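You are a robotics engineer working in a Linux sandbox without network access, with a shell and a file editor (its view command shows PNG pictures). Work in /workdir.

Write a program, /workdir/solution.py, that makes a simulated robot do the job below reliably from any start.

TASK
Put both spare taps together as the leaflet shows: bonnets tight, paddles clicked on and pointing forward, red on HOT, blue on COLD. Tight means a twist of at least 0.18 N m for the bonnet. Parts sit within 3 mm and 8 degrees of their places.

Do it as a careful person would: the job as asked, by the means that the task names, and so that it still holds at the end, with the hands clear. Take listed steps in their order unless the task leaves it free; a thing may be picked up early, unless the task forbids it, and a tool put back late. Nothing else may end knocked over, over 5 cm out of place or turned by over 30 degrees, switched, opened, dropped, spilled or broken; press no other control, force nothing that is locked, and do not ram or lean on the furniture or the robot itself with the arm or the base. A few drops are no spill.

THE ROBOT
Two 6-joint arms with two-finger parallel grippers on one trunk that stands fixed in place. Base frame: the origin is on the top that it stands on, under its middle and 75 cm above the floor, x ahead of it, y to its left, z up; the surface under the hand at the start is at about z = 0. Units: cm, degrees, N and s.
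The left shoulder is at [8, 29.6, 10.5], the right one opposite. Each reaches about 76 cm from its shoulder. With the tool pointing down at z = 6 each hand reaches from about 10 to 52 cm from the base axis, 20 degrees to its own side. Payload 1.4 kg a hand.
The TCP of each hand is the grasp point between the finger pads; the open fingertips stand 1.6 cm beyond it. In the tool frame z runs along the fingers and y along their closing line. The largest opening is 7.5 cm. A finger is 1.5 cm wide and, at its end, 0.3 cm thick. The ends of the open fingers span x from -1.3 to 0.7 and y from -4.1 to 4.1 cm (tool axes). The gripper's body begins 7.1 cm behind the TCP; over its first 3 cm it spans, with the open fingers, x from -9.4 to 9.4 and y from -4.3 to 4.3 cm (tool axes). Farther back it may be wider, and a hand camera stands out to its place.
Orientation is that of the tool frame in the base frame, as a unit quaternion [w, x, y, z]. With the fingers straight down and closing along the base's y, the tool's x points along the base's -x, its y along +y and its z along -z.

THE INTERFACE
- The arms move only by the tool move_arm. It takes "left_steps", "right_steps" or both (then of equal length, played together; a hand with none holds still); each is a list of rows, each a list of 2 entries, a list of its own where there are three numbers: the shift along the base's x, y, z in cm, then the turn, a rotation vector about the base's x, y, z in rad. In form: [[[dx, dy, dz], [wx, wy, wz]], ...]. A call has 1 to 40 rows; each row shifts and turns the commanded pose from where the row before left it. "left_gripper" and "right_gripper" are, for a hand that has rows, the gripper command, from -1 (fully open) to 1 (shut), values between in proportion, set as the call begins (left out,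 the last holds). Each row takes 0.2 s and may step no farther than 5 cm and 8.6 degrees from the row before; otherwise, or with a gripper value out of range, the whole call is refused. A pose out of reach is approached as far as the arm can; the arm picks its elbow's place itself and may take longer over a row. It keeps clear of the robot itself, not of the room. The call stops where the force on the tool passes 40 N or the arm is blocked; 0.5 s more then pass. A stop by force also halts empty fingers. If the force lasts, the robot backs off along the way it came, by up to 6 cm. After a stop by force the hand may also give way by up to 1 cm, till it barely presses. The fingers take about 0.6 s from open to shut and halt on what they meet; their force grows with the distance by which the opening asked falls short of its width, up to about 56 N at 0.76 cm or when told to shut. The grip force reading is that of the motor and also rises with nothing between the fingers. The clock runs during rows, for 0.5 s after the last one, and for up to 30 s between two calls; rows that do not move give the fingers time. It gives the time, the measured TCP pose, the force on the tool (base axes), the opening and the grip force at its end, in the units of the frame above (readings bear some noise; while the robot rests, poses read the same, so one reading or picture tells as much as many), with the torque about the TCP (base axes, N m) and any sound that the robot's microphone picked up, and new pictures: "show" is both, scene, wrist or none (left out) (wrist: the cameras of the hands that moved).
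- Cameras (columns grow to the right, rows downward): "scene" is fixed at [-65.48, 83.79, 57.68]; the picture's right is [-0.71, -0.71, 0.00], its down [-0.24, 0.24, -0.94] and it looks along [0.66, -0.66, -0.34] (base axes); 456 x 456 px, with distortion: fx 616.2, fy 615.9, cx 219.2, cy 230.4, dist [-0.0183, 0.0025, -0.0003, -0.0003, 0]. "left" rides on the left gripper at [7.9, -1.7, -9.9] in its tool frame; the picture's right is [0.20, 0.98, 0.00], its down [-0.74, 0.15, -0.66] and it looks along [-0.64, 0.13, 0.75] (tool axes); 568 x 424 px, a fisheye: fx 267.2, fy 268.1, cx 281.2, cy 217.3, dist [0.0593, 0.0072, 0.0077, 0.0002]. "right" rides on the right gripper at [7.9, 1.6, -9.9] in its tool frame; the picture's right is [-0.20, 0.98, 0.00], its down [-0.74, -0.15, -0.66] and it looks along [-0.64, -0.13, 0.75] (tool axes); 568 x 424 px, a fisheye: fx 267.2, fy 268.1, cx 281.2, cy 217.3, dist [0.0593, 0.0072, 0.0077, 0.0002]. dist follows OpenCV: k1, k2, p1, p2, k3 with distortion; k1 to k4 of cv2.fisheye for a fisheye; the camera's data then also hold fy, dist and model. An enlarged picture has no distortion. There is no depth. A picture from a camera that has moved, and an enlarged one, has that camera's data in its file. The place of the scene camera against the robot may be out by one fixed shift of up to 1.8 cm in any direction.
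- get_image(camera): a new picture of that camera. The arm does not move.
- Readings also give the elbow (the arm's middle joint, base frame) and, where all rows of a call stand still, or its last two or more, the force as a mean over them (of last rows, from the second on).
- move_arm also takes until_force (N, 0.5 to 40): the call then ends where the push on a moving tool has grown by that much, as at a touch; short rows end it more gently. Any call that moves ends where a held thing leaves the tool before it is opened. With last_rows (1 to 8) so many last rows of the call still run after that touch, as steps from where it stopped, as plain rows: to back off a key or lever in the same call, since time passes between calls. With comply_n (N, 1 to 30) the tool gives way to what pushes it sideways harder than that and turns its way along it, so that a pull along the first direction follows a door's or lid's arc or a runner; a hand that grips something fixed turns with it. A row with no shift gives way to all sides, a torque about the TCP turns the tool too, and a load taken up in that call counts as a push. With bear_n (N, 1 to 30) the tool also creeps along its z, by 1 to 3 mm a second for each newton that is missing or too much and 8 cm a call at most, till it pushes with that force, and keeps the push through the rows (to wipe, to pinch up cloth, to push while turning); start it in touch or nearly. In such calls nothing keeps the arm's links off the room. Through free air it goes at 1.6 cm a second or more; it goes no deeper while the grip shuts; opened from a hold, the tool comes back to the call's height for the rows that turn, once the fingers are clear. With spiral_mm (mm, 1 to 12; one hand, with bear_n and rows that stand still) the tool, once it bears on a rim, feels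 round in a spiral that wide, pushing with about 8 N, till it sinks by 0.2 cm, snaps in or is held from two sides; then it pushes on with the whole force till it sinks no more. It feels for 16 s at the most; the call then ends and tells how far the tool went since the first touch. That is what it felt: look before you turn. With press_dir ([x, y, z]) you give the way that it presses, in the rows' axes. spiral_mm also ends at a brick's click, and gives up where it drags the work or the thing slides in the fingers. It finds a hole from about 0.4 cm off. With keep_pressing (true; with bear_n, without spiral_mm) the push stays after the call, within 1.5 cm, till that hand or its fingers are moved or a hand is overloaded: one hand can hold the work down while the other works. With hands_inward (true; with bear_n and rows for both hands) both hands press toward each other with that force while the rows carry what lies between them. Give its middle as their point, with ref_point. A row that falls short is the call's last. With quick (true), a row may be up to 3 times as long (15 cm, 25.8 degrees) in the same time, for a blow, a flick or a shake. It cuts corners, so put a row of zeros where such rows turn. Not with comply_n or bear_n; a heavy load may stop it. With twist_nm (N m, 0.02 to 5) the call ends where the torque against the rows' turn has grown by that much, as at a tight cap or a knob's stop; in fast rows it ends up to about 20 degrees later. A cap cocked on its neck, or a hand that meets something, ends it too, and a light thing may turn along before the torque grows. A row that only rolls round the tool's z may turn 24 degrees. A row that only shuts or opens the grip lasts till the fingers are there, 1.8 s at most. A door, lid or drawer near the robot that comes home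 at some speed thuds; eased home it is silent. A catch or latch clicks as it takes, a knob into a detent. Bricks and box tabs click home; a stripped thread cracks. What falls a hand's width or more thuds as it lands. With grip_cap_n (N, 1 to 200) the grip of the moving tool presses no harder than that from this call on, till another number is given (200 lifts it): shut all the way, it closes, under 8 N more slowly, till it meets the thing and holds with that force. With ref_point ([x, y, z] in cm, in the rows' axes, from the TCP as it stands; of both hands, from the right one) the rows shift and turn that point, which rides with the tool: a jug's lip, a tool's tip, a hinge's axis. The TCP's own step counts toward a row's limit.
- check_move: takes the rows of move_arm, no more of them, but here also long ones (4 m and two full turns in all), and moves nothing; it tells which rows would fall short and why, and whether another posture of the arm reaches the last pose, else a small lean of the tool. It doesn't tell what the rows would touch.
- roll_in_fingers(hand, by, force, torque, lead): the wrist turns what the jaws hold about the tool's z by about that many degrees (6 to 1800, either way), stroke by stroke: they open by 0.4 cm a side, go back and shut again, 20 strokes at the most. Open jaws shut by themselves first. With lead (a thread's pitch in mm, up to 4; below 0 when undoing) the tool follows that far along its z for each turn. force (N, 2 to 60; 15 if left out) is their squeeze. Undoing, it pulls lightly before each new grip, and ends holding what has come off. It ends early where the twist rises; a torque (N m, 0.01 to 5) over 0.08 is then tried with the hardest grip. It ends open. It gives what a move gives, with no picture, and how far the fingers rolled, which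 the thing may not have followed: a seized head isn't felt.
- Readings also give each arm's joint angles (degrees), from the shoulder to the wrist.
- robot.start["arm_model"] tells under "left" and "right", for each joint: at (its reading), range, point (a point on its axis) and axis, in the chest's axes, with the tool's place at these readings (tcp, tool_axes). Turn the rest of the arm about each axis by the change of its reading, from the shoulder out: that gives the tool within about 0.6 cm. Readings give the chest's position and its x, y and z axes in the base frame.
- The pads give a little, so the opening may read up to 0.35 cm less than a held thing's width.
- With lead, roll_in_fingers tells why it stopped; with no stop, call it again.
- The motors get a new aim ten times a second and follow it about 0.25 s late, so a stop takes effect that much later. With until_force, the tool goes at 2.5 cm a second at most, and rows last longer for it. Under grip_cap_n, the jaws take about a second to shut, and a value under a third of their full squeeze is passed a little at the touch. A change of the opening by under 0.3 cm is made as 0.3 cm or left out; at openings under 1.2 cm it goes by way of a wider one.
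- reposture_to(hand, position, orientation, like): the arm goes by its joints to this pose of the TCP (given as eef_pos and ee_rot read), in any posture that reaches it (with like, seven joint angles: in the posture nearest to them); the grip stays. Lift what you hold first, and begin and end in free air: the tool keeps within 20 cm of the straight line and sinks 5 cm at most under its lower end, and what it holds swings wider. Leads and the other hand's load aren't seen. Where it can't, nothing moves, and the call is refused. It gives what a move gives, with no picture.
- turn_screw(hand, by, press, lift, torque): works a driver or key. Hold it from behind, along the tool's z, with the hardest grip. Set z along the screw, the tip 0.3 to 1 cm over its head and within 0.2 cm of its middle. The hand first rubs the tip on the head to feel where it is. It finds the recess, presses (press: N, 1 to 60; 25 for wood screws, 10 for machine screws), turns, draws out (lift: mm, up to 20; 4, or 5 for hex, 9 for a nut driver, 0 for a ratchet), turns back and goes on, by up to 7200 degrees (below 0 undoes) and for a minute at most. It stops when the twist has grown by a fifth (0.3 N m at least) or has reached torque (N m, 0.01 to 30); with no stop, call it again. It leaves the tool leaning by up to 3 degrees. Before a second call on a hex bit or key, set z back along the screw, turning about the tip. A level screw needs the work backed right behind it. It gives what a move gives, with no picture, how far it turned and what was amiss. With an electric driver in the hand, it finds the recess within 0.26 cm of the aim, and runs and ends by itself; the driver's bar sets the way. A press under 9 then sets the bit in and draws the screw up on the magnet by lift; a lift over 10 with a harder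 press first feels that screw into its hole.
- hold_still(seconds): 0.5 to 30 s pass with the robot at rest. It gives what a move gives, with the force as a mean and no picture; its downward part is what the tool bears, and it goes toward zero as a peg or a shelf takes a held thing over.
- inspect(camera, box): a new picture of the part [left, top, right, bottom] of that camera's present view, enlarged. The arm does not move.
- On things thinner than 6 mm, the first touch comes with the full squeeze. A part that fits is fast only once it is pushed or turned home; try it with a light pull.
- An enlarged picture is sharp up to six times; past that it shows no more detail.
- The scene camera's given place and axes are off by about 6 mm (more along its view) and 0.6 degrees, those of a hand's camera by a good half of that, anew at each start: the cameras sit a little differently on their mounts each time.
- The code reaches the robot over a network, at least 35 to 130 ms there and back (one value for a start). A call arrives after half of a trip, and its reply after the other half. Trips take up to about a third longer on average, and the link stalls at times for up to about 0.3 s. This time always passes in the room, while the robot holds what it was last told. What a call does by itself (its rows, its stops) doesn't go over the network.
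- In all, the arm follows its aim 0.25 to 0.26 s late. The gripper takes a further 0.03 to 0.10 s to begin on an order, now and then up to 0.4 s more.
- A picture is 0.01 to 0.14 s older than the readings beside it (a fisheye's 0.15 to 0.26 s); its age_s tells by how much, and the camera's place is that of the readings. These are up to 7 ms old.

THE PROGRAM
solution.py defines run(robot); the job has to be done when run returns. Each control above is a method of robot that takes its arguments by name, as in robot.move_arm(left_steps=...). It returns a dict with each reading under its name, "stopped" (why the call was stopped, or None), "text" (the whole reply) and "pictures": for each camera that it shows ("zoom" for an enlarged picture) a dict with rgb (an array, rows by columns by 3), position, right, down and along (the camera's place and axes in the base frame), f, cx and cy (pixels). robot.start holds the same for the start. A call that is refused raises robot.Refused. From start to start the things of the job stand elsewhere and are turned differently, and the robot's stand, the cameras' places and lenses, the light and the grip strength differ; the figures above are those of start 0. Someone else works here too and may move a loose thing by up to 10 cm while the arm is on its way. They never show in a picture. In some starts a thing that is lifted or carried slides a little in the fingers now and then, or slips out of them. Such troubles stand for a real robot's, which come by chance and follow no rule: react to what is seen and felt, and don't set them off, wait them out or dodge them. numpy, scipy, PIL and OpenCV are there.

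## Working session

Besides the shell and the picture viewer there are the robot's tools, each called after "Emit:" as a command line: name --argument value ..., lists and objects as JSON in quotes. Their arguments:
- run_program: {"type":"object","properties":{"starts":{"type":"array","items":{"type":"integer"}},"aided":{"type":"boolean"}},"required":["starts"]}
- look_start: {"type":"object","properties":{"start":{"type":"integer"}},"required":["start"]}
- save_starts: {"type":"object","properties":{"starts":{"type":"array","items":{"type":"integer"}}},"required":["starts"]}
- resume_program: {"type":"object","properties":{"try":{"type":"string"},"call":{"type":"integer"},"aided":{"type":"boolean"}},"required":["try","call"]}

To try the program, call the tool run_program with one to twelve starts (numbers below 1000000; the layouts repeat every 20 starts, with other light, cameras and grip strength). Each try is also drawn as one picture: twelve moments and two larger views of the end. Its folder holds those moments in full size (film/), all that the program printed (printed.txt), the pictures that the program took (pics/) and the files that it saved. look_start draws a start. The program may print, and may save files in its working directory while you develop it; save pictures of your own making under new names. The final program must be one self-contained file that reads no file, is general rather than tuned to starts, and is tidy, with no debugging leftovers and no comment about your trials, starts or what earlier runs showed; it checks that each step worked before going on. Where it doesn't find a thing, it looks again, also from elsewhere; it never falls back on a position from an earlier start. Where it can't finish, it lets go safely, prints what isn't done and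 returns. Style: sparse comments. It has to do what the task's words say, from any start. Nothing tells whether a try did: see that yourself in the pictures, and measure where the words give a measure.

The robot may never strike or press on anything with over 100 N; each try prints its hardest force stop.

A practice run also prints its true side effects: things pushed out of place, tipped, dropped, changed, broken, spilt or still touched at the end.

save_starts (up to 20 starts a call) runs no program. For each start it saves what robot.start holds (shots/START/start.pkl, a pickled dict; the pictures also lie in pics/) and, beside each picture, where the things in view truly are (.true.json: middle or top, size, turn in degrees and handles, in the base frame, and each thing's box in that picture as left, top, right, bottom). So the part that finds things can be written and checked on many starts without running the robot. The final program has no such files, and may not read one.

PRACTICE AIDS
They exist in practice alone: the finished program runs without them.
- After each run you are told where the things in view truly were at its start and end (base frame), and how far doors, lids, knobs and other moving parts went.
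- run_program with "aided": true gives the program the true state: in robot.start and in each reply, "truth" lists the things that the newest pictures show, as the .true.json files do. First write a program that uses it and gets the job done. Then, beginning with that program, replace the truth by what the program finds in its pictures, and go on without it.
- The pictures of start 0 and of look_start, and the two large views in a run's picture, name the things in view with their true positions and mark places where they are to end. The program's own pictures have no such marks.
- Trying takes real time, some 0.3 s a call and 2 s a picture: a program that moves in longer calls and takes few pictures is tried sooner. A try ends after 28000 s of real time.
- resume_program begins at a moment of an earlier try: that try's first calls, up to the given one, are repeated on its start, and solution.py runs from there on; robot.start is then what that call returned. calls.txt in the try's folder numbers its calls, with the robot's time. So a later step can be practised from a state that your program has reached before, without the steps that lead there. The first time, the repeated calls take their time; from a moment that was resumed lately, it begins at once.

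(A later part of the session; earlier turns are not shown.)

View /workdir/v/a.png

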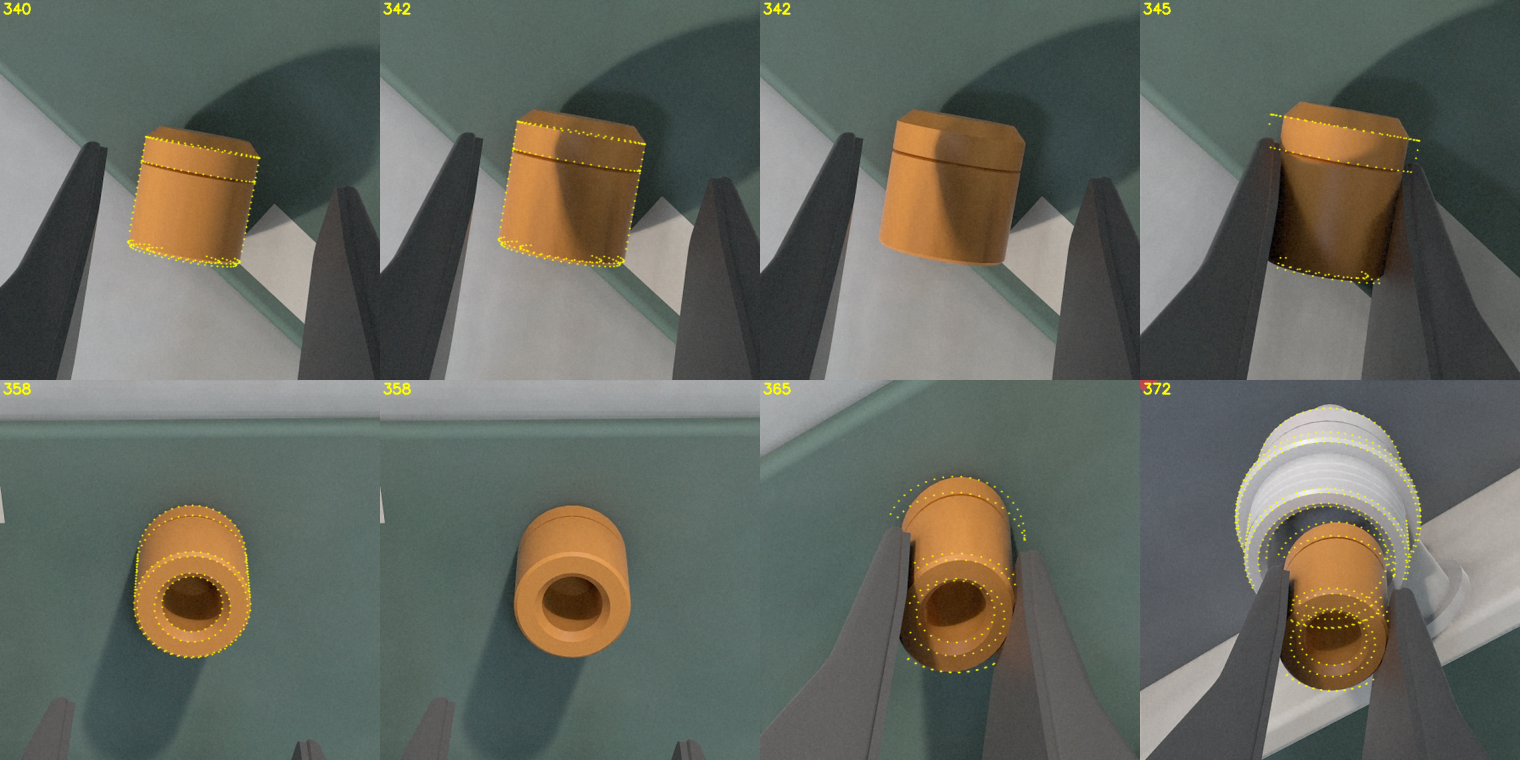

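```bash
cd /workdir && cat src/a_geom.py src/b_shapes.py
```

```text
"""Puts the two spare taps together: cups, stems, springs, bonnets, paddles. Units: cm, N, rad."""
import collections
import functools
import itertools

import cv2
import numpy as np
from scipy.spatial import ConvexHull, cKDTree
from scipy.spatial.transform import Rotation

DEG = np.pi / 180
UP = np.array([0.0, 0.0, 1.0])
DOWN = np.diag([-1.0, 1.0, -1.0])
SIDE = {"left": 1, "right": -1}


class Trouble(Exception):
    """A step did not work; it may be tried again."""


# ---------------------------------------------------------------- geometry

def norm(v):
    return np.linalg.norm(v, axis=-1)


def unit(v):
    v = np.asarray(v, float)
    return v / np.maximum(norm(v), 1e-12)[..., None]


def wrap(a):
    return (a + np.pi) % (2 * np.pi) - np.pi


def turn(w):
    return cv2.Rodrigues(np.array(w, float))[0]


def rotvec(R):
    return Rotation.from_matrix(R).as_rotvec()


def pose(R=None, p=(0, 0, 0)):
    T = np.eye(4)
    if R is not None:
        T[:3, :3] = R
    T[:3, 3] = p
    return T


def inv(T):
    return pose(T[:3, :3].T, -T[:3, :3].T @ T[:3, 3])


def apply(T, P):
    return np.asarray(P, float) @ T[:3, :3].T + T[:3, 3]


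def shifted(T, d):
    return pose(T[:3, :3], T[:3, 3] + d)


def nudged(T, x):
    return T @ pose(turn(x[3:]), x[:3])


def gap(A, B):
    """The x for which nudged(A, x) is B."""
    D = inv(A) @ B
    return np.r_[D[:3, 3], rotvec(D[:3, :3])]


def carried(lever, doubt):
    """The covariance of a nudge to a pose, from the doubt in one to a frame that stands at lever within it."""
    R, p = lever[:3, :3], lever[:3, 3]
    carry = np.block([[R, np.cross(p, R.T).T], [np.zeros((3, 3)), R]])
    return carry @ np.diag(np.square(doubt)) @ carry.T


def about(frame, w):
    """The motion that turns by w in a frame's axes, about its origin."""
    return frame @ pose(turn(w)) @ inv(frame)


def between(start, goal):
    """Poses along the straight way to a goal."""
    d, w = goal[:3, 3] - start[:3, 3], rotvec(goal[:3, :3] @ start[:3, :3].T)
    n = int(max(norm(d) / 1.5, norm(w) / (6 * DEG))) + 1
    return [pose(turn(w * t) @ start[:3, :3], start[:3, 3] + d * t) for t in np.arange(1, n + 1) / n]


def heading(v):
    return np.arctan2(v[1], v[0])


def angle(a, b):
    return np.arccos(np.clip(unit(a) @ unit(b), -1, 1))


def align(a, b):
    """The smallest rotation that takes direction a to b."""
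    return turn(unit(np.cross(a, b)) * angle(a, b))


def hull(points):
    """A convex solid as rows of face planes."""
    return np.unique(np.round(ConvexHull(points).equations, 6), axis=0)


def box(x0, x1, y0, y1, z0, z1):
    return hull(list(itertools.product((x0, x1), (y0, y1), (z0, z1))))


def cylinder(r, z0, z1, x=0.0, y=0.0):
    a = np.arange(20) * np.pi / 10
    wall = np.c_[np.cos(a), np.sin(a), 0 * a, -r * 0.99 - x * np.cos(a) - y * np.sin(a)]
    return np.vstack([wall, [0, 0, 1, -z1], [0, 0, -1, z0]])


def placed(T, solids):
    back = inv(T)
    return [s @ back for s in solids]


def clearance(points, solids):
    return min(((points @ s[:, :3].T + s[:, 3]).max(1).min() for s in solids), default=99.0)


def crossings(points, eye, solids, grow):
    """For each solid, grown by a margin, which points have it between them and the eye."""
    planes, firsts = np.vstack(solids), np.cumsum([0] + [len(s) for s in solids[:-1]])
    a = planes[:, :3] @ points.T + planes[:, 3:] - grow
    b = (planes[:, :3] @ eye + planes[:, 3] - grow)[:, None]
    t = a / np.where(np.abs(a - b) < 1e-9, 1e-9, a - b)
    enter, leave = np.where(b <= a, t, 0).clip(0), np.where(b > a, t, 1).clip(None, 1)
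    if len(solids) == 1:
        return (enter.max(0) < leave.min(0))[None]
    return np.maximum.reduceat(enter, firsts) < np.minimum.reduceat(leave, firsts)


def hidden(points, eye, solids, grow):
    out = np.zeros(len(points), bool)
    if len(solids) > 3 and len(points):
        middle = points.mean(0)
        solids = itertools.compress(solids, crossings(middle[None], eye, solids, grow + norm(points - middle).max())[:, 0])
    for solid in solids:
        out |= crossings(points, eye, [solid], grow)[0]
    return out

# ---------------------------------------------------------------- shapes
# An edge sample is a row of point, tangent and kind. The side that is lighter, redder or bluer
# lies to the left of the tangent. A TEXTURE sample has a sure direction but no sure place.

LIGHT, RED, BLUE, ANY, TEXTURE = range(5)


def line(a, b, n, kind=ANY):
    a, b = np.array(a, float), np.array(b, float)
    t = 0.04 + 0.92 * (np.arange(n) + 0.5) / n
    return np.c_[a + t[:, None] * (b - a), np.tile(unit(b - a), (n, 1)), np.full(n, kind)]


def chain(corners, step, kind=ANY):
    corners = np.array(corners, float)
    return np.vstack([line(a, b, int(norm(b - a) / step) + 1, kind) for a, b in zip(corners, corners[1:])])


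def rectangle(x0, x1, y0, y1, z, step, kind):
    return chain([(x0, y0, z), (x1, y0, z), (x1, y1, z), (x0, y1, z), (x0, y0, z)], step, kind)


def ring(r, z, step=0.12, kind=ANY, way=1):
    n = int(2 * np.pi * r / step)
    a = np.arange(n) * 2 * np.pi / n
    c, s = np.cos(a), np.sin(a)
    return np.c_[r * c, r * s, z + 0 * a, -way * s, way * c, 0 * a, np.full(n, kind)]


def moved(T, edges):
    return np.c_[apply(T, edges[:, :3]), edges[:, 3:6] @ T[:3, :3].T, edges[:, 6]]


class Shape:
    """Fixed edges, round walls (radius, foot, top) about z, and further solids."""
    wiry, blur = False, 1.5

    def __init__(self, edges, walls=(), solids=()):
        self.fixed = np.vstack(edges)
        self.walls = walls
        self.solids = [cylinder(*w) for w in walls] + list(solids)

    def edges(self, eye):
        found = [self.fixed]
        far = np.hypot(eye[0], eye[1])
        for r, z0, z1 in self.walls:
            if far > 1.5 * r:
                for a in heading(eye) + np.array([1, -1]) * np.arccos(r / far):
                    x, y = r * np.cos(a), r * np.sin(a)
                    found.append(chain([(x, y, z0), (x, y, z1)], 0.12))
        found = np.vstack(found)
        return found[~hidden(found[:, :3], eye, self.solids, -0.025)]


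class Coil(Shape):
    """Wire wound about z: a texture on its outside, and on its inside where that shows through an end."""
    wiry, blur = True, 1.0

    def __init__(self, outer, inner, length):
        turns = np.linspace(0.1, length - 0.08, 8)
        super().__init__([ring(outer, z, 0.12, ANY if z in turns[[0, -1]] else TEXTURE) for z in turns]
                         + [ring(inner + 0.04, z) for z in (0.02, length)], [(outer, turns[0], turns[-1])])
        self.lining, self.inner, self.length = np.vstack([ring(inner, z, 0.12, TEXTURE) for z in turns]), inner, length

    def edges(self, eye):
        sight = eye - self.lining[:, :3]
        exits = self.lining[:, :3] + sight * ((np.clip(eye[2], 0, self.length) - self.lining[:, 2]) / sight[:, 2])[:, None]
        return np.vstack([super().edges(eye), self.lining[norm(exits[:, :2]) < self.inner - 0.03]])


class Squeezed(Shape):
    """A soft shape, narrowed along its y."""

    def __init__(self, shape, share):
        self.shape, self.scale = shape, np.array([1, min(share, 1), 1])

    def edges(self, eye):
        found = self.shape.edges(eye / self.scale)
        return np.c_[found[:, :3] * self.scale, unit(found[:, 3:6] * self.scale), found[:, 6]]


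class Landmarks(Shape):
    """The board's outline and some marks on it, sampled evenly as seen from the eye."""

    def edges(self, eye):
        outline = BOARD.copy()
        outline[((eye - outline[:, :3]) * np.cross(UP, outline[:, 3:6])).sum(1) > 0, 2] = 0.05
        found = np.vstack([outline, self.fixed])
        sight = found[:, :3] - eye
        span = MARK_STEP * norm(np.cross(found[:, 3:6], unit(sight))) / norm(sight)
        found = found[np.diff(np.floor(np.cumsum(span) / 0.022), prepend=0) > 0]
        return found[~hidden(found[:, :3], eye, self.solids, -0.025)]


def round_shape(rings, walls):
    return Shape([ring(*r) for r in rings], walls)


BOARD_TOP, PLATE_TOP = 0.5, 1.6
RIM = 7.12
TAPS = {"HOT": np.array([-0.215, 5.0, 0]), "COLD": np.array([-0.215, -5.0, 0])}
HOLDER_SOLIDS = [box(-5, 5, -10, 10, 0, PLATE_TOP - 0.08), box(2.9, 3.8, -8.5, 8.5, 0, 5.85)] + [
    solid for x, y, _ in TAPS.values()
    for solid in (cylinder(1.35, 4.2, RIM, x, y), cylinder(1.65, 5.75, 6.05, x, y),
                  cylinder(0.55, 2.6, 4.2, x, y), box(x, 3, y - 0.7, y + 0.7, 4.2, 5.6))]
TAP_WALL = [solid for a in np.arange(12) * np.pi / 6 for solid in placed(pose(turn(a * UP)), [box(1.05, 1.3, -0.35, 0.35, 4.2, 7.05)])]
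MARK_STEP = 0.2
LABELS = np.vstack([rectangle(-4.595, -2.765, 2.19, 7.795, PLATE_TOP, MARK_STEP, RED),
                    rectangle(-4.595, -2.765, -7.795, -2.19, PLATE_TOP, MARK_STEP, BLUE)])
BOARD = rectangle(-12.445, 12.47, 28.915, -28.915, 0.4, MARK_STEP, LIGHT)
TAG = rectangle(-12.075, -10.85, -6.0, 6.0, BOARD_TOP, MARK_STEP, LIGHT)

FINGER = np.array([(0.70, 0.30, 1.35), (0.74, 0.757, -1.31), (0.78, 2.22, -4.85),
                   (0.65, 0.0, 1.45), (-0.58, -0.035, 1.26), (-4.31, 0.15, -3.06)])
FINGER_PARTS = [
    [(0.66, 0, 1.55), (0.68, 0.28, 1.55), (-0.56, 0, 1.55), (-0.56, 0.28, 1.55),
     (0.74, 0.03, -1.3), (0.74, 0.76, -1.3), (-2.85, 0.08, -1.3), (-2.85, 0.6, -1.3)],
    [(0.74, 0.03, -1.3), (0.74, 0.76, -1.3), (-2.85, 0.08, -1.3), (-2.85, 0.6, -1.3),
     (0.78, 0.2, -4.85), (0.78, 2.22, -4.85), (-6.2, 0.2, -4.85), (-6.2, 1.2, -4.85)],
    [(0.8, 0.2, -4.85), (0.8, 2.3, -4.85), (-6.2, 0.2, -4.0), (-9.4, 0.2, -4.85), (-9.4, 0.8, -4.85),
     (0.8, 0.2, -7.1), (0.8, 2.3, -7.1), (-9.4, 0.2, -6), (-9.4, 0.8, -6)]]
FINGER_SOLIDS = {s: [hull(np.array(p) * [1, s, 1]) for p in FINGER_PARTS] for s in (1, -1)}
PALM = box(-9.4, 1.1, -4.5, 4.5, -10, -5.8)


def hand_solids(opening):
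    return [PALM] + [solid for s in (1, -1) for solid in placed(pose(p=(0, s * opening / 2, 0)), FINGER_SOLIDS[s])]


def finger_outline(opening):
    """The outline of the open fingers as the hand's own camera sees it."""
    found = []
    for s in (1, -1):
        tip, kink, root, pad, heel, back = (FINGER + [0, opening / 2, 0]) * [1, s, 1]
        for corners in ((tip, kink, root), (back, heel, pad)):
            found.append(chain(corners[::s], 0.12, LIGHT))
        found.append(line(*[pad + [0, s * 0.02, 0], pad + [0, s * 0.08, 0]][::s], 4, LIGHT))
    return Shape(found)


def paddle_shape():
    top = np.array([(0.6, -0.6, 1.38), (2.6, -1.7, 1.0), (4.99, -1.385, 0.43),
                    (4.99, 1.385, 0.43), (2.6, 1.7, 1.0), (0.6, 0.6, 1.38)])
    low = top - 0.37 * UP
    edges = [ring(0.9, 0.108), ring(0.9, 1.5), ring(0.8, 1.6), chain(top, 0.14), chain(low, 0.14), chain(top[[1, 4]], 0.2)]
    return Shape(edges, [(0.9, 0.108, 1.5)], [hull(np.vstack([top[i], low[i]])) for i in ([0, 1, 4, 5], [1, 2, 3, 4])])


CUP = round_shape([(0.955, 0.143), (0.955, 0.54), (0.955, 1.907), (0.905, 1.966), (0.62, 1.966), (0.497, 1.84)],
                  [(0.955, 0.143, 1.84)])
STEM = round_shape([(0.85, 1.17), (0.85, 1.42), (0.3, 4.29), (0.2, 4.395), (0.46, 0.1)],
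                   [(0.85, 1.17, 1.42), (0.3, 1.42, 4.29), (0.46, 0.1, 1.17)])
SPRING = Coil(0.595, 0.46, 1.42)
BONNET = round_shape([(1.38, 0.02), (1.69, 0.02), (1.695, 2.55), (1.645, 2.61), (0.373, 2.575)], [(1.69, 0.02, 2.55)])
PADDLE = paddle_shape()
TAP = round_shape([(0.993, 7.0), (1.116, RIM), (1.299, RIM), (1.351, 7.07), (1.548, 5.926), (1.601, 5.876),
                   (1.601, 5.675), (1.349, 4.234)], [(1.351, 5.926, 7.0), (1.601, 5.675, 5.876), (1.349, 4.234, 5.675)])
SOCKET = round_shape([(1.0, 0.0), (1.0, 0.82), (0.5, 0.82)], [(1.0, 0.0, 0.82)])
PEG = round_shape([(0.3, 0.0), (0.3, 0.6)], [(0.3, 0.0, 0.6)])
```

```bash
cd /workdir && cat src/c_vision.py src/f_find.py
```

```text
# ---------------------------------------------------------------- vision

def chroma(rgb):
    grey = rgb.mean(-1, keepdims=True)
    return (rgb - grey) / (grey + 15)


class View:
    """A picture, its lens, the camera's pose T, and the solids that block its sight."""

    def __init__(self, picture, T, blocks=()):
        self.rgb = np.ascontiguousarray(picture["rgb"])
        self.size = np.array(self.rgb.shape[1::-1])
        self.f = np.array([picture["f"], picture.get("fy", picture["f"])])
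        self.c = np.array([picture["cx"], picture["cy"]])
        self.fisheye = picture.get("model") == "fisheye"
        self.k = np.array(picture.get("dist", np.zeros(4)), float)
        self.T = T
        self.blocks = list(blocks)
        self.known = np.float32(0)  # the grain of edges that are explained already
        self.cache = {}

    @property
    def eye(self):
        return self.T[:3, 3]

    def bend(self, t):
        k, s = self.k, t * t
        if self.fisheye:
            return 1 + s * (k[0] + s * (k[1] + s * (k[2] + s * k[3])))
        return 1 + s * (k[0] + s * k[1])

    def project(self, P):
        V = (np.asarray(P, float) - self.eye) @ self.T[:3, :3]
        r = np.hypot(V[..., 0], V[..., 1]) + 1e-9
        t = np.arctan2(r, V[..., 2]).clip(0, 1.5)
        if not self.fisheye:
            t = np.tan(t)
        return V[..., :2] * (t * self.bend(t) / r)[..., None] * self.f + self.c

    def ray(self, uv):
        m = (np.asarray(uv, float) - self.c) / self.f
        t = r = norm(m) + 1e-9
        for _ in range(10):
            t = r / self.bend(t)
        if not self.fisheye:
            t = np.arctan(t)
        return np.concatenate([m * (np.sin(t) / r)[..., None], np.cos(t)[..., None]], -1) @ self.T[:3, :3].T

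    def on_plane(self, uv, z):
        d = self.ray(uv)
        return self.eye + d * ((z - self.eye[2]) / np.minimum(d[..., 2], -1e-3))[..., None]

    def inside(self, uv, margin=4):
        ok = np.all((uv > margin) & (uv < self.size - 1 - margin), -1)
        return ok & (norm(uv - self.c) < 1.13 * self.f[0] - margin) if self.fisheye else ok

    def scale(self, P):
        """Pixels per cm at a point."""
        side = unit(np.cross(P - self.eye, self.T[:3, 1])) * 0.1
        return 10 * norm(self.project(P + side) - self.project(P))

    def smooth(self, sigma):
        if sigma not in self.cache:
            self.cache[sigma] = cv2.GaussianBlur(self.rgb.astype(np.float32), (0, 0), sigma)
        return self.cache[sigma]

    def sample(self, uv, sigma, image=None):
        uv = np.asarray(uv, np.float32)
        flat = uv.reshape(-1, uv.shape[-2], 2)
        image = self.smooth(sigma) if image is None else image
        got = cv2.remap(image, flat, None, cv2.INTER_LINEAR, borderMode=cv2.BORDER_REPLICATE)
        return got.reshape(uv.shape[:-1] + (-1,))

    def grain(self, sigma, fine=False):
        """Edge direction as a double angle, of length near 1 on an edge and near 0 elsewhere; or that of fine lines."""
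        if (sigma, fine) not in self.cache:
            image = self.smooth(sigma) - self.smooth(2.5 * sigma) if fine else self.smooth(sigma)
            gx, gy = (cv2.Sobel(image, -1, i, 1 - i, scale=0.125) for i in (1, 0))
            xx, yy, xy = (gx * gx).mean(2), (gy * gy).mean(2), (gx * gy).mean(2)
            floor = 6 * np.median(xx + yy) + (0.7 / sigma) ** 2
            if fine:
                xx, yy, xy = (cv2.GaussianBlur(c, (0, 0), 1.5 * sigma) for c in (xx, yy, xy))
            grain = np.dstack([xx - yy, 2 * xy]) / (xx + yy + floor)[..., None]
            self.cache[sigma, fine] = grain - self.known * (grain * self.known).sum(2, keepdims=True).clip(0)
        return self.cache[sigma, fine]

    def outline(self, shape, T, blocks=()):
        """The edge samples of a shape at pose T that this picture shows, with pixels and normals."""
        edges = shape.edges(apply(inv(T), self.eye))
        world = moved(T, edges)
        uv = self.project(world[:, :3])
        t = unit(self.project(world[:, :3] + 0.01 * world[:, 3:6]) - uv)
        ok = self.inside(uv)
        ok[ok] = ~hidden(world[ok, :3], self.eye, self.blocks + list(blocks), 0.06)
        return edges[ok], uv[ok], np.c_[t[ok, 1], -t[ok, 0]]

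    def snap(self, kinds, uv, n, reach):
        """Offsets along the normals to the nearest good edges, and where there is one."""
        s = np.arange(-reach - 1.5, reach + 1.51, 0.5)
        along = uv[:, None] + s[:, None] * n[:, None]
        t = (n[:, ::-1] * [1, -1])[:, None] * (1 if self.fisheye else 2)
        rgb = sum(self.sample(along + k * t, 0.7 if self.fisheye else 0.9) for k in (-1, 0, 1)) / 3
        d = (rgb[:, 3:] - rgb[:, :-3]) / 1.5
        mixes = np.array([[1 / 3, 1 / 3, 1 / 3], [1, -0.5, -0.5], [-0.5, -0.5, 1], [0, 0, 0], [0, 0, 0]])
        g = np.where((kinds == ANY)[:, None], norm(d) / 3 ** 0.5, np.einsum("isc,ic->is", d, mixes[kinds.astype(int)]))
        s = s[1:-2] + 0.25
        peak = (g[:, 1:-1] >= g[:, 2:]) & (g[:, 1:-1] > g[:, :-2]) & (g[:, 1:-1] > 1.3)
        merit = peak * np.sqrt(g[:, 1:-1].clip(0)) * np.exp(-0.5 * (s[1:-1] / (0.6 * reach)) ** 2)
        i, rows = merit.argmax(1) + 1, np.arange(len(uv))
        a, b, c = g[rows, i - 1], g[rows, i], g[rows, i + 1]
        return s[i] + 0.25 * (a - c) / np.minimum(a - 2 * b + c, -1e-6), peak.any(1)

    def agreement(self, shape, T, blocks=(), sigma=1.0):
        """For each edge sample of a shape, how well the picture follows it: up to 1."""
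        _, uv, n = self.outline(shape, T, blocks)
        if len(uv) < 12:
            return np.zeros(1)
        grain = self.sample(uv, sigma, self.grain(sigma, shape.wiry))
        return grain[:, 0] * (n[:, 0] ** 2 - n[:, 1] ** 2) + grain[:, 1] * 2 * n[:, 0] * n[:, 1]

    def support(self, shape, T, blocks=(), sigma=1.0):
        return float(self.agreement(shape, T, blocks, sigma).mean())

    def tint(self, shape, T, blocks=()):
        """The median colour within a shape's outline, less its brightness."""
        uv = self.outline(shape, T, blocks)[1]
        pairs = np.random.default_rng(0).integers(len(uv), size=(2, 150))
        return np.median(chroma(self.sample(uv[pairs].mean(0), 1.5)), 0)

    def slide(self, shape, T, reach, blocks=(), sigma=1.5):
        """The best shift in the picture, up to reach pixels, of a shape's outline, and its support."""
        _, uv, n = self.outline(shape, T, blocks)
        if len(uv) < 12:
            return np.zeros(2), 0.0
        reach, step = int(reach), max(1, int(sigma))
        key = (sigma, shape.wiry, reach)
        if key not in self.cache:
            self.cache[key] = [np.pad(c, reach) for c in cv2.split(self.grain(sigma, shape.wiry))]
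        cos, sin = self.cache[key]
        skip = len(uv) // 160 + 1
        total = 0
        for (u, v), (a, b) in zip(np.round(uv[::skip]).astype(int), n[::skip].astype(np.float32)):
            cut = np.s_[v:v + 2 * reach + 1:step, u:u + 2 * reach + 1:step]
            total = total + cos[cut] * (a * a - b * b) + sin[cut] * (2 * a * b)
        v, u = np.unravel_index(total.argmax(), total.shape)
        return np.array([u, v]) * step - reach, float(total.max() / len(uv[::skip]))


def fit(views, shape, T, spread, reaches, blocks=(), prior=None):
    """Draws a shape onto the edges in the views. spread is the doubt in the prior pose, in the shape's axes.

    Gives the pose and the information matrix of the edges.
    """
    prior = T if prior is None else prior
    weight = np.diag(1 / np.square(spread)) if np.ndim(spread) == 1 else np.linalg.inv(spread)
    info = np.zeros((6, 6))
    for reach in reaches:
        pairs = []
        for view in views:
            edges, uv, n = view.outline(shape, T, blocks)
            if len(uv) > 5:
                d, ok = view.snap(edges[:, 6], uv, n, reach)
                pairs.append((view, edges[ok, :3], (uv + d[:, None] * n)[ok], n[ok]))
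        if not pairs:
            break

        def misses(at):
            return np.concatenate([((v.project(apply(at, P)) - uv) * n).sum(1) for v, P, uv, n in pairs])

        base = misses(T)
        J = np.array([misses(nudged(T, d * 1e-4)) - base for d in np.eye(6)]).T / 1e-4
        x, off = np.zeros(6), gap(prior, T)
        noise = 0.8 if views[0].fisheye else 2.0
        for _ in range(6):
            w = 1 / (1 + ((base + J @ x) / max(noise / 2.5, reach / 4)) ** 2) / noise ** 2
            info = J.T @ (w[:, None] * J)
            x = -np.linalg.solve(info + weight, J.T @ (w * base) + weight @ off)
        T = nudged(T, x)
    return T, info


def swivel(view, shape, T, reach, blocks=()):
    """Turns a shape about the eye, by up to reach pixels, to where it meets the picture's edges best."""
    eye, axis = pose(p=view.eye), view.T[:3, 2]
    tries = [about(eye, a * axis) @ T for a in np.arange(-6, 6.1, 1.5) * DEG]
    (shift, _), T = max(((view.slide(shape, t, reach, blocks, 2.0), t) for t in tries), key=lambda pair: pair[0][1])
    uv = view.outline(shape, T, blocks)[1]
    if len(uv) < 12:
        return T
    R = Rotation.align_vectors(view.ray(uv + shift), view.ray(uv))[0].as_matrix()
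    return eye @ pose(R) @ inv(eye) @ T


def find_labels(view, centre, span):
    """Looks for the HOT and COLD labels round a place. Gives their match (up to 1) and the holder's pose."""
    step = 0.25
    xs, ys = (np.arange(c - s, c + s, step) for c, s in zip(centre, np.add(span, 11)))
    points = np.dstack([*np.meshgrid(xs, ys, indexing="ij"), np.full((len(xs), len(ys)), PLATE_TOP)])
    uv = view.project(points)
    rgb = view.sample(uv, 0.7) * view.inside(uv)[..., None]
    tint = chroma(rgb)
    red, blue = (np.clip((c - 0.05) / 0.25, 0, 1).astype(np.float32) for c in (tint[..., 0], tint[..., 2] - 0.12))
    a, b = np.meshgrid(*[np.arange(-11, 11, step)] * 2, indexing="ij")
    best = (0.0, None)
    for yaw in np.arange(-30, 31, 3) * DEG:
        x, y = np.cos(yaw) * a + np.sin(yaw) * b, np.cos(yaw) * b - np.sin(yaw) * a
        matches = []
        for image, s in ((red, 1), (blue, -1)):
            out = np.maximum(np.abs(x + 3.67) - 0.92, np.abs(y - 5 * s) - 2.8)
            core, rim = out < 0, (out > 0.3) & (out < 1.2)
            matches.append(cv2.matchTemplate(image, (core / core.sum() - rim / rim.sum()).astype(np.float32), cv2.TM_CCORR))
        match = np.sqrt(matches[0].clip(0) * matches[1].clip(0))
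        if match.max() > best[0]:
            i, j = np.unravel_index(match.argmax(), match.shape)
            best = (float(match.max()), pose(turn(yaw * UP), (xs[i] + 11, ys[j] + 11, 0)))
    return best


# ---------------------------------------------------------------- finding things

TINTS = {"orange": (0.48, -0.03), "red": (0.66, -0.36), "blue": (-0.42, -0.12), "plain": (-0.04, 0.0), "green": (-0.1, 0.13)}


def tint_names(colours):
    return np.array(list(TINTS))[norm(colours[..., None, :2] - np.array(list(TINTS.values()))).argmin(-1)]


def area(view, T, xs, ys, z):
    """The pixels that show a level rectangle, and its pixels per cm."""
    corners = apply(T, [(xs[i], ys[j], z) for i, j in ((0, 0), (1, 0), (1, 1), (0, 1))])
    pixels = view.project(corners).clip(-2000, 2000).astype(np.int32)
    return cv2.fillPoly(np.zeros(view.rgb.shape[:2], np.uint8), [pixels], 1) > 0, view.scale(corners.mean(0))


def erase_board(view, scene):
    """Mutes the edges of the board and the labels, and wipes off all lettering, which looks much like a spring."""
    view.known, view.cache = np.zeros((*view.rgb.shape[:2], 2), np.float32), {}
    edges = np.vstack([TAG, BOARD, BOARD - [0, 0, 0.35, 0, 0, 0, 0], moved(scene.holder_on_board, LABELS)])
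    for edge in moved(scene.board, edges[::4]):
        ends = view.project(edge[:3] + np.outer((-0.45, 0.45), edge[3:6]))
        if view.inside(ends, -20).all():
            a = 2 * heading(ends[1] - ends[0])
            cv2.line(view.known, *ends.round().astype(int).tolist(), (-np.cos(a), -np.sin(a)), int(0.2 * view.scale(edge[:3])) + 9)
    label, scale = area(view, scene.board, (-12.15, -10.75), (-2.9, 2.9), BOARD_TOP)
    if label.sum() > 200:
        size = 2 * int(0.3 * scale) + 3
        paper = label & (cv2.medianBlur(view.rgb, size).mean(2) > 0.65 * np.percentile(view.rgb[label].mean(1), 80))
        wiped = cv2.morphologyEx(view.rgb, cv2.MORPH_CLOSE, np.ones((size // 2, size // 2)))
        view.rgb = np.where(paper[..., None], wiped, view.rgb)
    for s in (1, -1):
        label, scale = area(view, scene.holder, (-4.55, -2.8), (2.4 * s, 7.6 * s), PLATE_TOP)
        if label.sum() > 200:
            wiped = cv2.morphologyEx(view.rgb, cv2.MORPH_OPEN, np.ones((2 * int(0.2 * scale) + 3,) * 2))
            view.rgb = np.where(label[..., None], wiped, view.rgb)


def seeds(view, scene, blocks):
    """Pixels round which sharp edges run all ways that the board does not explain, or colour shows."""
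    step = 0.16
    frame = np.array([(0, 0), (1, 0), (0, 1), (1, 1)]) * view.size
    corners = apply(inv(scene.board), view.on_plane(frame, BOARD_TOP))[:, :2].clip((-24, -50), (14.5, 50))
    x, y = np.meshgrid(*(np.arange(a, b + step, step) for a, b in zip(corners.min(0), corners.max(0))))
    points = apply(scene.board, np.dstack([x, y, np.full(x.shape, BOARD_TOP)]))
    uv = view.project(points)
    free = view.inside(uv) & ~scene.on_robot(points)
    studs = [s for thing in scene.studs() for s in thing.solids]
    free[free] = ~hidden(points[free], view.eye, view.blocks + blocks + studs, 0.3)
    labelled = np.all(np.abs(apply(inv(scene.holder), view.on_plane(uv, PLATE_TOP))[..., :2] + (3.7, 0)) < (1.2, 8.1), -1)
    coloured = free & ~labelled & (norm(chroma(view.sample(uv, 1.5))) > 0.35)
    busy = 0.15 * cv2.GaussianBlur(1.0 * coloured, (0, 0), 0.8 / step)
    for sigma in (1.0, 1.5):
        grain = view.grain(sigma, fine=True)
        edges = view.sample(uv, 0, np.dstack([grain, norm(grain)]) * (norm(grain) ** 2)[..., None])
        edges = cv2.GaussianBlur(edges * free[..., None], (0, 0), 0.55 / step)
        busy += (edges[..., 2] - 0.75 * norm(edges[..., :2])) / 2
    peaks = (busy >= cv2.dilate(busy, np.ones((11, 11)))) & (busy > 0.05)
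    return uv[peaks][np.argsort(-busy[peaks])[:24]]


def refine(view, kind, T, doubt, blocks=(), reaches=(8, 6, 4, 3, 3)):
    """Fits a resting thing. doubt is in its place (level, in height), its yaw and its tilt."""
    level, height, yaw, tilt = doubt
    if kind.round and abs(T[2, 2]) > 0.9:
        yaw = 1e-3
    spread = carried(inv(T) @ pose(p=apply(T, kind.middle)), [level, level, height, tilt, tilt, yaw])
    return fit([view], kind.shape, T, spread, reaches, blocks)[0]


def slid(view, shape, T, middle, reach, blocks=()):
    """A pose shifted on the level by up to about reach, to where the shape meets the picture's edges best."""
    centre = apply(T, middle)
    scale = view.scale(centre)
    sigma = (1.0 if shape.wiry else 2.0) + 0.5 * (scale > 35)
    shift, support = view.slide(shape, T, 8 * np.ceil(reach * scale / 8), blocks, sigma)
    return shifted(T, view.on_plane(view.project(centre) + shift, centre[2]) - centre), support


def judged(view, kind, T, blocks):
    agreement = view.agreement(kind.shape, T, blocks, kind.shape.blur)
    uv = view.outline(kind.shape, T, blocks)[1]
    spots = len(np.unique(np.round(uv / (0.14 * view.scale(T[:3, 3]))), axis=0))
    return Thing(kind, T, agreement.mean(), (agreement.mean() - kind.least + 0.15) * spots * (0.5 if kind.shape.wiry else 1))


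def match(view, scene, kind, pixel, leans, reach, blocks):
    """The resting Thing of a kind that best explains the edges near a pixel, or None."""
    point = scene.grounded(view.on_plane(pixel, scene.floor(view.on_plane(pixel, 1.0)) + min(kind.height / 2, 1.3)))
    tries = [slid(view, kind.shape, kind.resting(R, point), kind.middle, reach, blocks) for R in kind.postures(leans)]
    found = []
    for T, support in sorted(tries, key=lambda pair: -pair[1])[:3]:
        if support > 0.6 * kind.least:
            centre = apply(T, kind.middle)
            lift = scene.floor(apply(T, kind.grips[1] * UP)) - point[2]
            T = shifted(T, view.on_plane(view.project(centre), centre[2] + lift) - centre)
            T = refine(view, kind, T, (0.5, 0.12, 0.15, 0.002 if kind.round else 0.05), blocks, (12, 9, 6, 4, 3)[2 * kind.round:])
            thing = judged(view, kind, T, blocks)
            if thing.score > kind.least and covers(view, thing, pixel, 0.4):
                tint = tint_names(view.tint(kind.shape, T, blocks))
                if tint == kind.tint or (tint, kind.shape) in (("green", STEM), ("green", SPRING)):
                    found.append(thing)
    return strongest(found)


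def covers(view, thing, pixel, margin):
    return hidden(view.on_plane(pixel, -1.0)[None], view.eye, thing.solids, margin)[0]


def shown(view, thing, blocks):
    """The share of a thing that a view would show."""
    points = apply(thing.T, thing.kind.skin)
    return np.mean(view.inside(view.project(points)) & ~hidden(points, view.eye, view.blocks + blocks, 0.0))


def sight(view, scene, wanted=None):
    """All the parts that an enlarged view shows. A wanted kind is looked for on the holder's plate as well."""
    erase_board(view, scene)
    found, blocks = [], scene.blocks()
    for pixel in seeds(view, scene, blocks[1:] if wanted else blocks):
        if any(covers(view, thing, pixel, 0.25) for thing in found):
            continue
        patch = pixel + 0.6 * view.scale(view.on_plane(pixel, 1.0)) * np.mgrid[-1:1:7j, -1:1:7j].reshape(2, -1).T
        names = tint_names(chroma(view.sample(patch, 1.5)))
        tints = [t for t in ("orange", "red", "blue") if np.mean(names == t) > 0.15] or ["plain"]
        kinds = [kind for kind in KINDS.values() if kind.tint in tints]
        if wanted and scene.floor(view.on_plane(pixel, PLATE_TOP), 0.5) == PLATE_TOP:
            kinds = [wanted]
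        hiding = blocks + [s for thing in found for s in thing.solids]
        best = strongest(match(view, scene, kind, pixel, kind.leans[:1], kind.radius + 0.2, hiding) for kind in kinds)
        if best is None or best.score < best.kind.least + 0.15:
            best = strongest([best] + [match(view, scene, kind, pixel, kind.leans[1:], kind.radius + 0.2, hiding) for kind in kinds])
        if best and scene.floor(best.middle) == PLATE_TOP and best.score < best.kind.least + 0.13:
            continue
        if best and not any(norm(best.middle - other.middle) < 1.0 for other in found + scene.studs()):
            found.append(best)
    return [thing for thing in found if shown(view, thing, blocks) > 0.6 and not scene.on_robot(thing.middle)]


def relocate(view, scene, thing, reach):
    """A resting thing as a close view shows it near where it was, or None."""
    kind, T = thing.kind, thing.T
    erase_board(view, scene)
    blocks = scene.blocks() + [s for other in scene.things if other is not thing and other.score > 0.6 for s in other.solids]
    T = slid(view, kind.shape, T, kind.middle, reach, blocks)[0]
    T = refine(view, kind, T, (0.5, 0.05 if kind.shape.wiry else 0.2, 0.15, 0.002 if kind.round else 0.06), blocks)
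    seen = judged(view, kind, T, blocks)
    return seen if seen.score > max(0.75 * kind.least, 0.31) else None


def find_held(view, arm, lifted, blocks=()):
    """Measures how the part sits in the fingers. Tells whether it was seen.

    Closing on it may have moved it on the level; once lifted, it may have slid down or swung.
    Its size in the picture tells its distance, except for the spring's.
    """
    tool, kind = arm.pose, arm.held.kind
    shape = Squeezed(CUP, (arm.opening + 0.04) / kind.width) if kind.shape is CUP else kind.shape
    pivot, before = pose(tool_turn(yaw_of(tool)), apply(tool, (0, 0, 1.15))), tool @ arm.held.T
    doubt = [0.15, 0.02, 0.15] if not shape.wiry else [0.015, 0.02, 0.1] if lifted else [0.15, 0.02, 0.015]
    tilt = np.array([0.5, 0.3 if shape.wiry else 2 if lifted else 0.7, 1 if kind.round else 5]) * DEG

    def score(T, blur=shape.blur):
        return view.support(shape, T, blocks, blur)

    def fitted(T, reaches):
        return fit([view], shape, T, carried(inv(T) @ pivot, [*doubt, *tilt]), reaches, blocks)[0]

    found = [before if lifted and shape.wiry else fitted(before, (7, 5, 4, 3))]
    if shape.wiry or not lifted or score(found[0]) < arm.held.score - 0.06:
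        shifts = np.outer(np.arange(-1.2, 1.21, 0.075), UP) if lifted else np.outer(np.arange(-0.45, 0.46, 0.075), pivot[:3, 0])
        swings = np.array([0, 4, -4, 9, -9, 15, -15, 22, -22, 30, -30, 39, -39] if lifted else [0]) * DEG
        ways = [(shifted(about(pivot, [0, swing, 0]) @ before, shift), 0.08 * norm(shift) + 0.3 * abs(swing))
                for shift in shifts for swing in swings]
        ways.sort(key=lambda way: way[1] - score(way[0], shape.blur if shape.wiry else 3.0))
        found += [fitted(T, (7, 5, 4, 3)) for T, _ in ways[:1]] if shape.wiry else [
            fitted(fitted(T, (14, 10, 7)), (5, 4, 3)) for T, _ in ways[:3]]
    T = max(found, key=lambda T: score(T) + 0.04 * (lifted and T is found[0]))
    if score(T) < 0.8 * kind.least:
        return False
    arm.held.T, arm.held.score = inv(tool) @ T, score(T)
    return True


def find_tap(view, scene, name, tap, blocks):
    """The pose of a tap's foot, from a close view of its body or, once that is on, of its bonnet; or None."""
    fitted = scene.fitted[name]
    shape, height = (BONNET, KINDS["bonnet"].seat) if KINDS["bonnet"] in fitted else (TAP, 0.0)
    blocks = blocks + [s for kind in fitted if kind.shape is not shape for s in placed(shifted(tap, kind.seat * UP), kind.shape.solids)]
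    T = slid(view, shape, shifted(tap, height * UP), (0, 0, 6.5 - height), 0.6, blocks)[0]
    T = fit([view], shape, T, [0.5, 0.5, 0.07, 0.003, 0.003, 0.001], (8, 6, 4, 3, 3), blocks)[0]
    if view.support(shape, T, blocks, 1.5) < 0.45:
        return None
    return pose(tap[:3, :3], apply(T, (0, 0, 6.5 - height)) - 6.5 * UP)


def find_bonnet(view, name, tap):
    """The pose of a tap's foot and the height of its bonnet, wherever that is on the thread."""
    blocks, tries = placed(shifted(tap, KINDS["valve stem"].seat * UP), STEM.solids), []
    for z in np.arange(5.94, 7.0, 0.08):
        both = Shape([moved(pose(p=z * UP), BONNET.fixed), TAP.fixed], [(1.69, z, z + 2.55), *TAP.walls])
        T = slid(view, both, shifted(tap, -tap[2, 3] * UP), 7 * UP, 0.5, blocks)[0]
        T = fit([view], both, T, [0.2, 0.2, 0.03, 0.001, 0.001, 0.001], (6, 4, 3), blocks)[0]
        tries.append((view.support(both, T, blocks, 1.5), z, T))
    support, z, T = max(tries, key=lambda found: found[0])
    if support < 0.45:
        raise Trouble(f"the {name} bonnet is not to be seen")
    return T, z


def find_on_tap(view, scene, kind, name, tap):
    """A part of a kind that sits on a tap, upright or askew, or None."""
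    blocks, wiry = scene.mouth(name, tap), kind.shape.wiry
    askew = [turn(a * UP) @ [t * DEG, 0, 0] for t in (10, 20, 30, 40) for a in np.arange(12) * np.pi / 6]
    # The tap's rim can pass for a spring, so a low one has to show against the stem's plain disc.
    bare = wiry and view.support(kind.shape, shifted(tap, kind.seat * UP), blocks) < 0.1
    found = []
    for tilts, step, least in (([np.zeros(3)], 0.15, max(kind.least, 0.35 + 0.1 * bare)), (askew, 0.4, 0.5)):
        feet = [tap @ pose(turn(np.pi * UP), z * UP) for z in np.arange(kind.seat + 1.5 * bare, kind.entry + 0.1, step)]
        poses = [about(shifted(T, kind.middle[2] * UP), tilt) @ T for T in feet for tilt in tilts]
        tries = [slid(view, kind.shape, T, kind.middle, 0.2 if len(tilts) == 1 else 0.4, blocks) for T in poses]
        tries = [judged(view, kind, T, blocks) for T, _ in sorted(tries, key=lambda pair: -pair[1])[:12]]
        for thing in sorted(tries, key=lambda thing: -thing.evidence)[:3]:
            doubt = (0.1, 0.1, 0.15, 0.01) if wiry else (0.15, 0.15, 0.15, 0.03 if len(tilts) == 1 else 0.1)
            seen = judged(view, kind, refine(view, kind, thing.T, doubt, blocks, (12, 8, 6, 4, 3)[2 * wiry:]), blocks)
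            if seen.score > least and tint_names(view.tint(kind.shape, seen.T, blocks)) == kind.tint:
                found.append(seen)
        if found and (wiry or strongest(found).score > 0.7):
            break
    return strongest(found)
```

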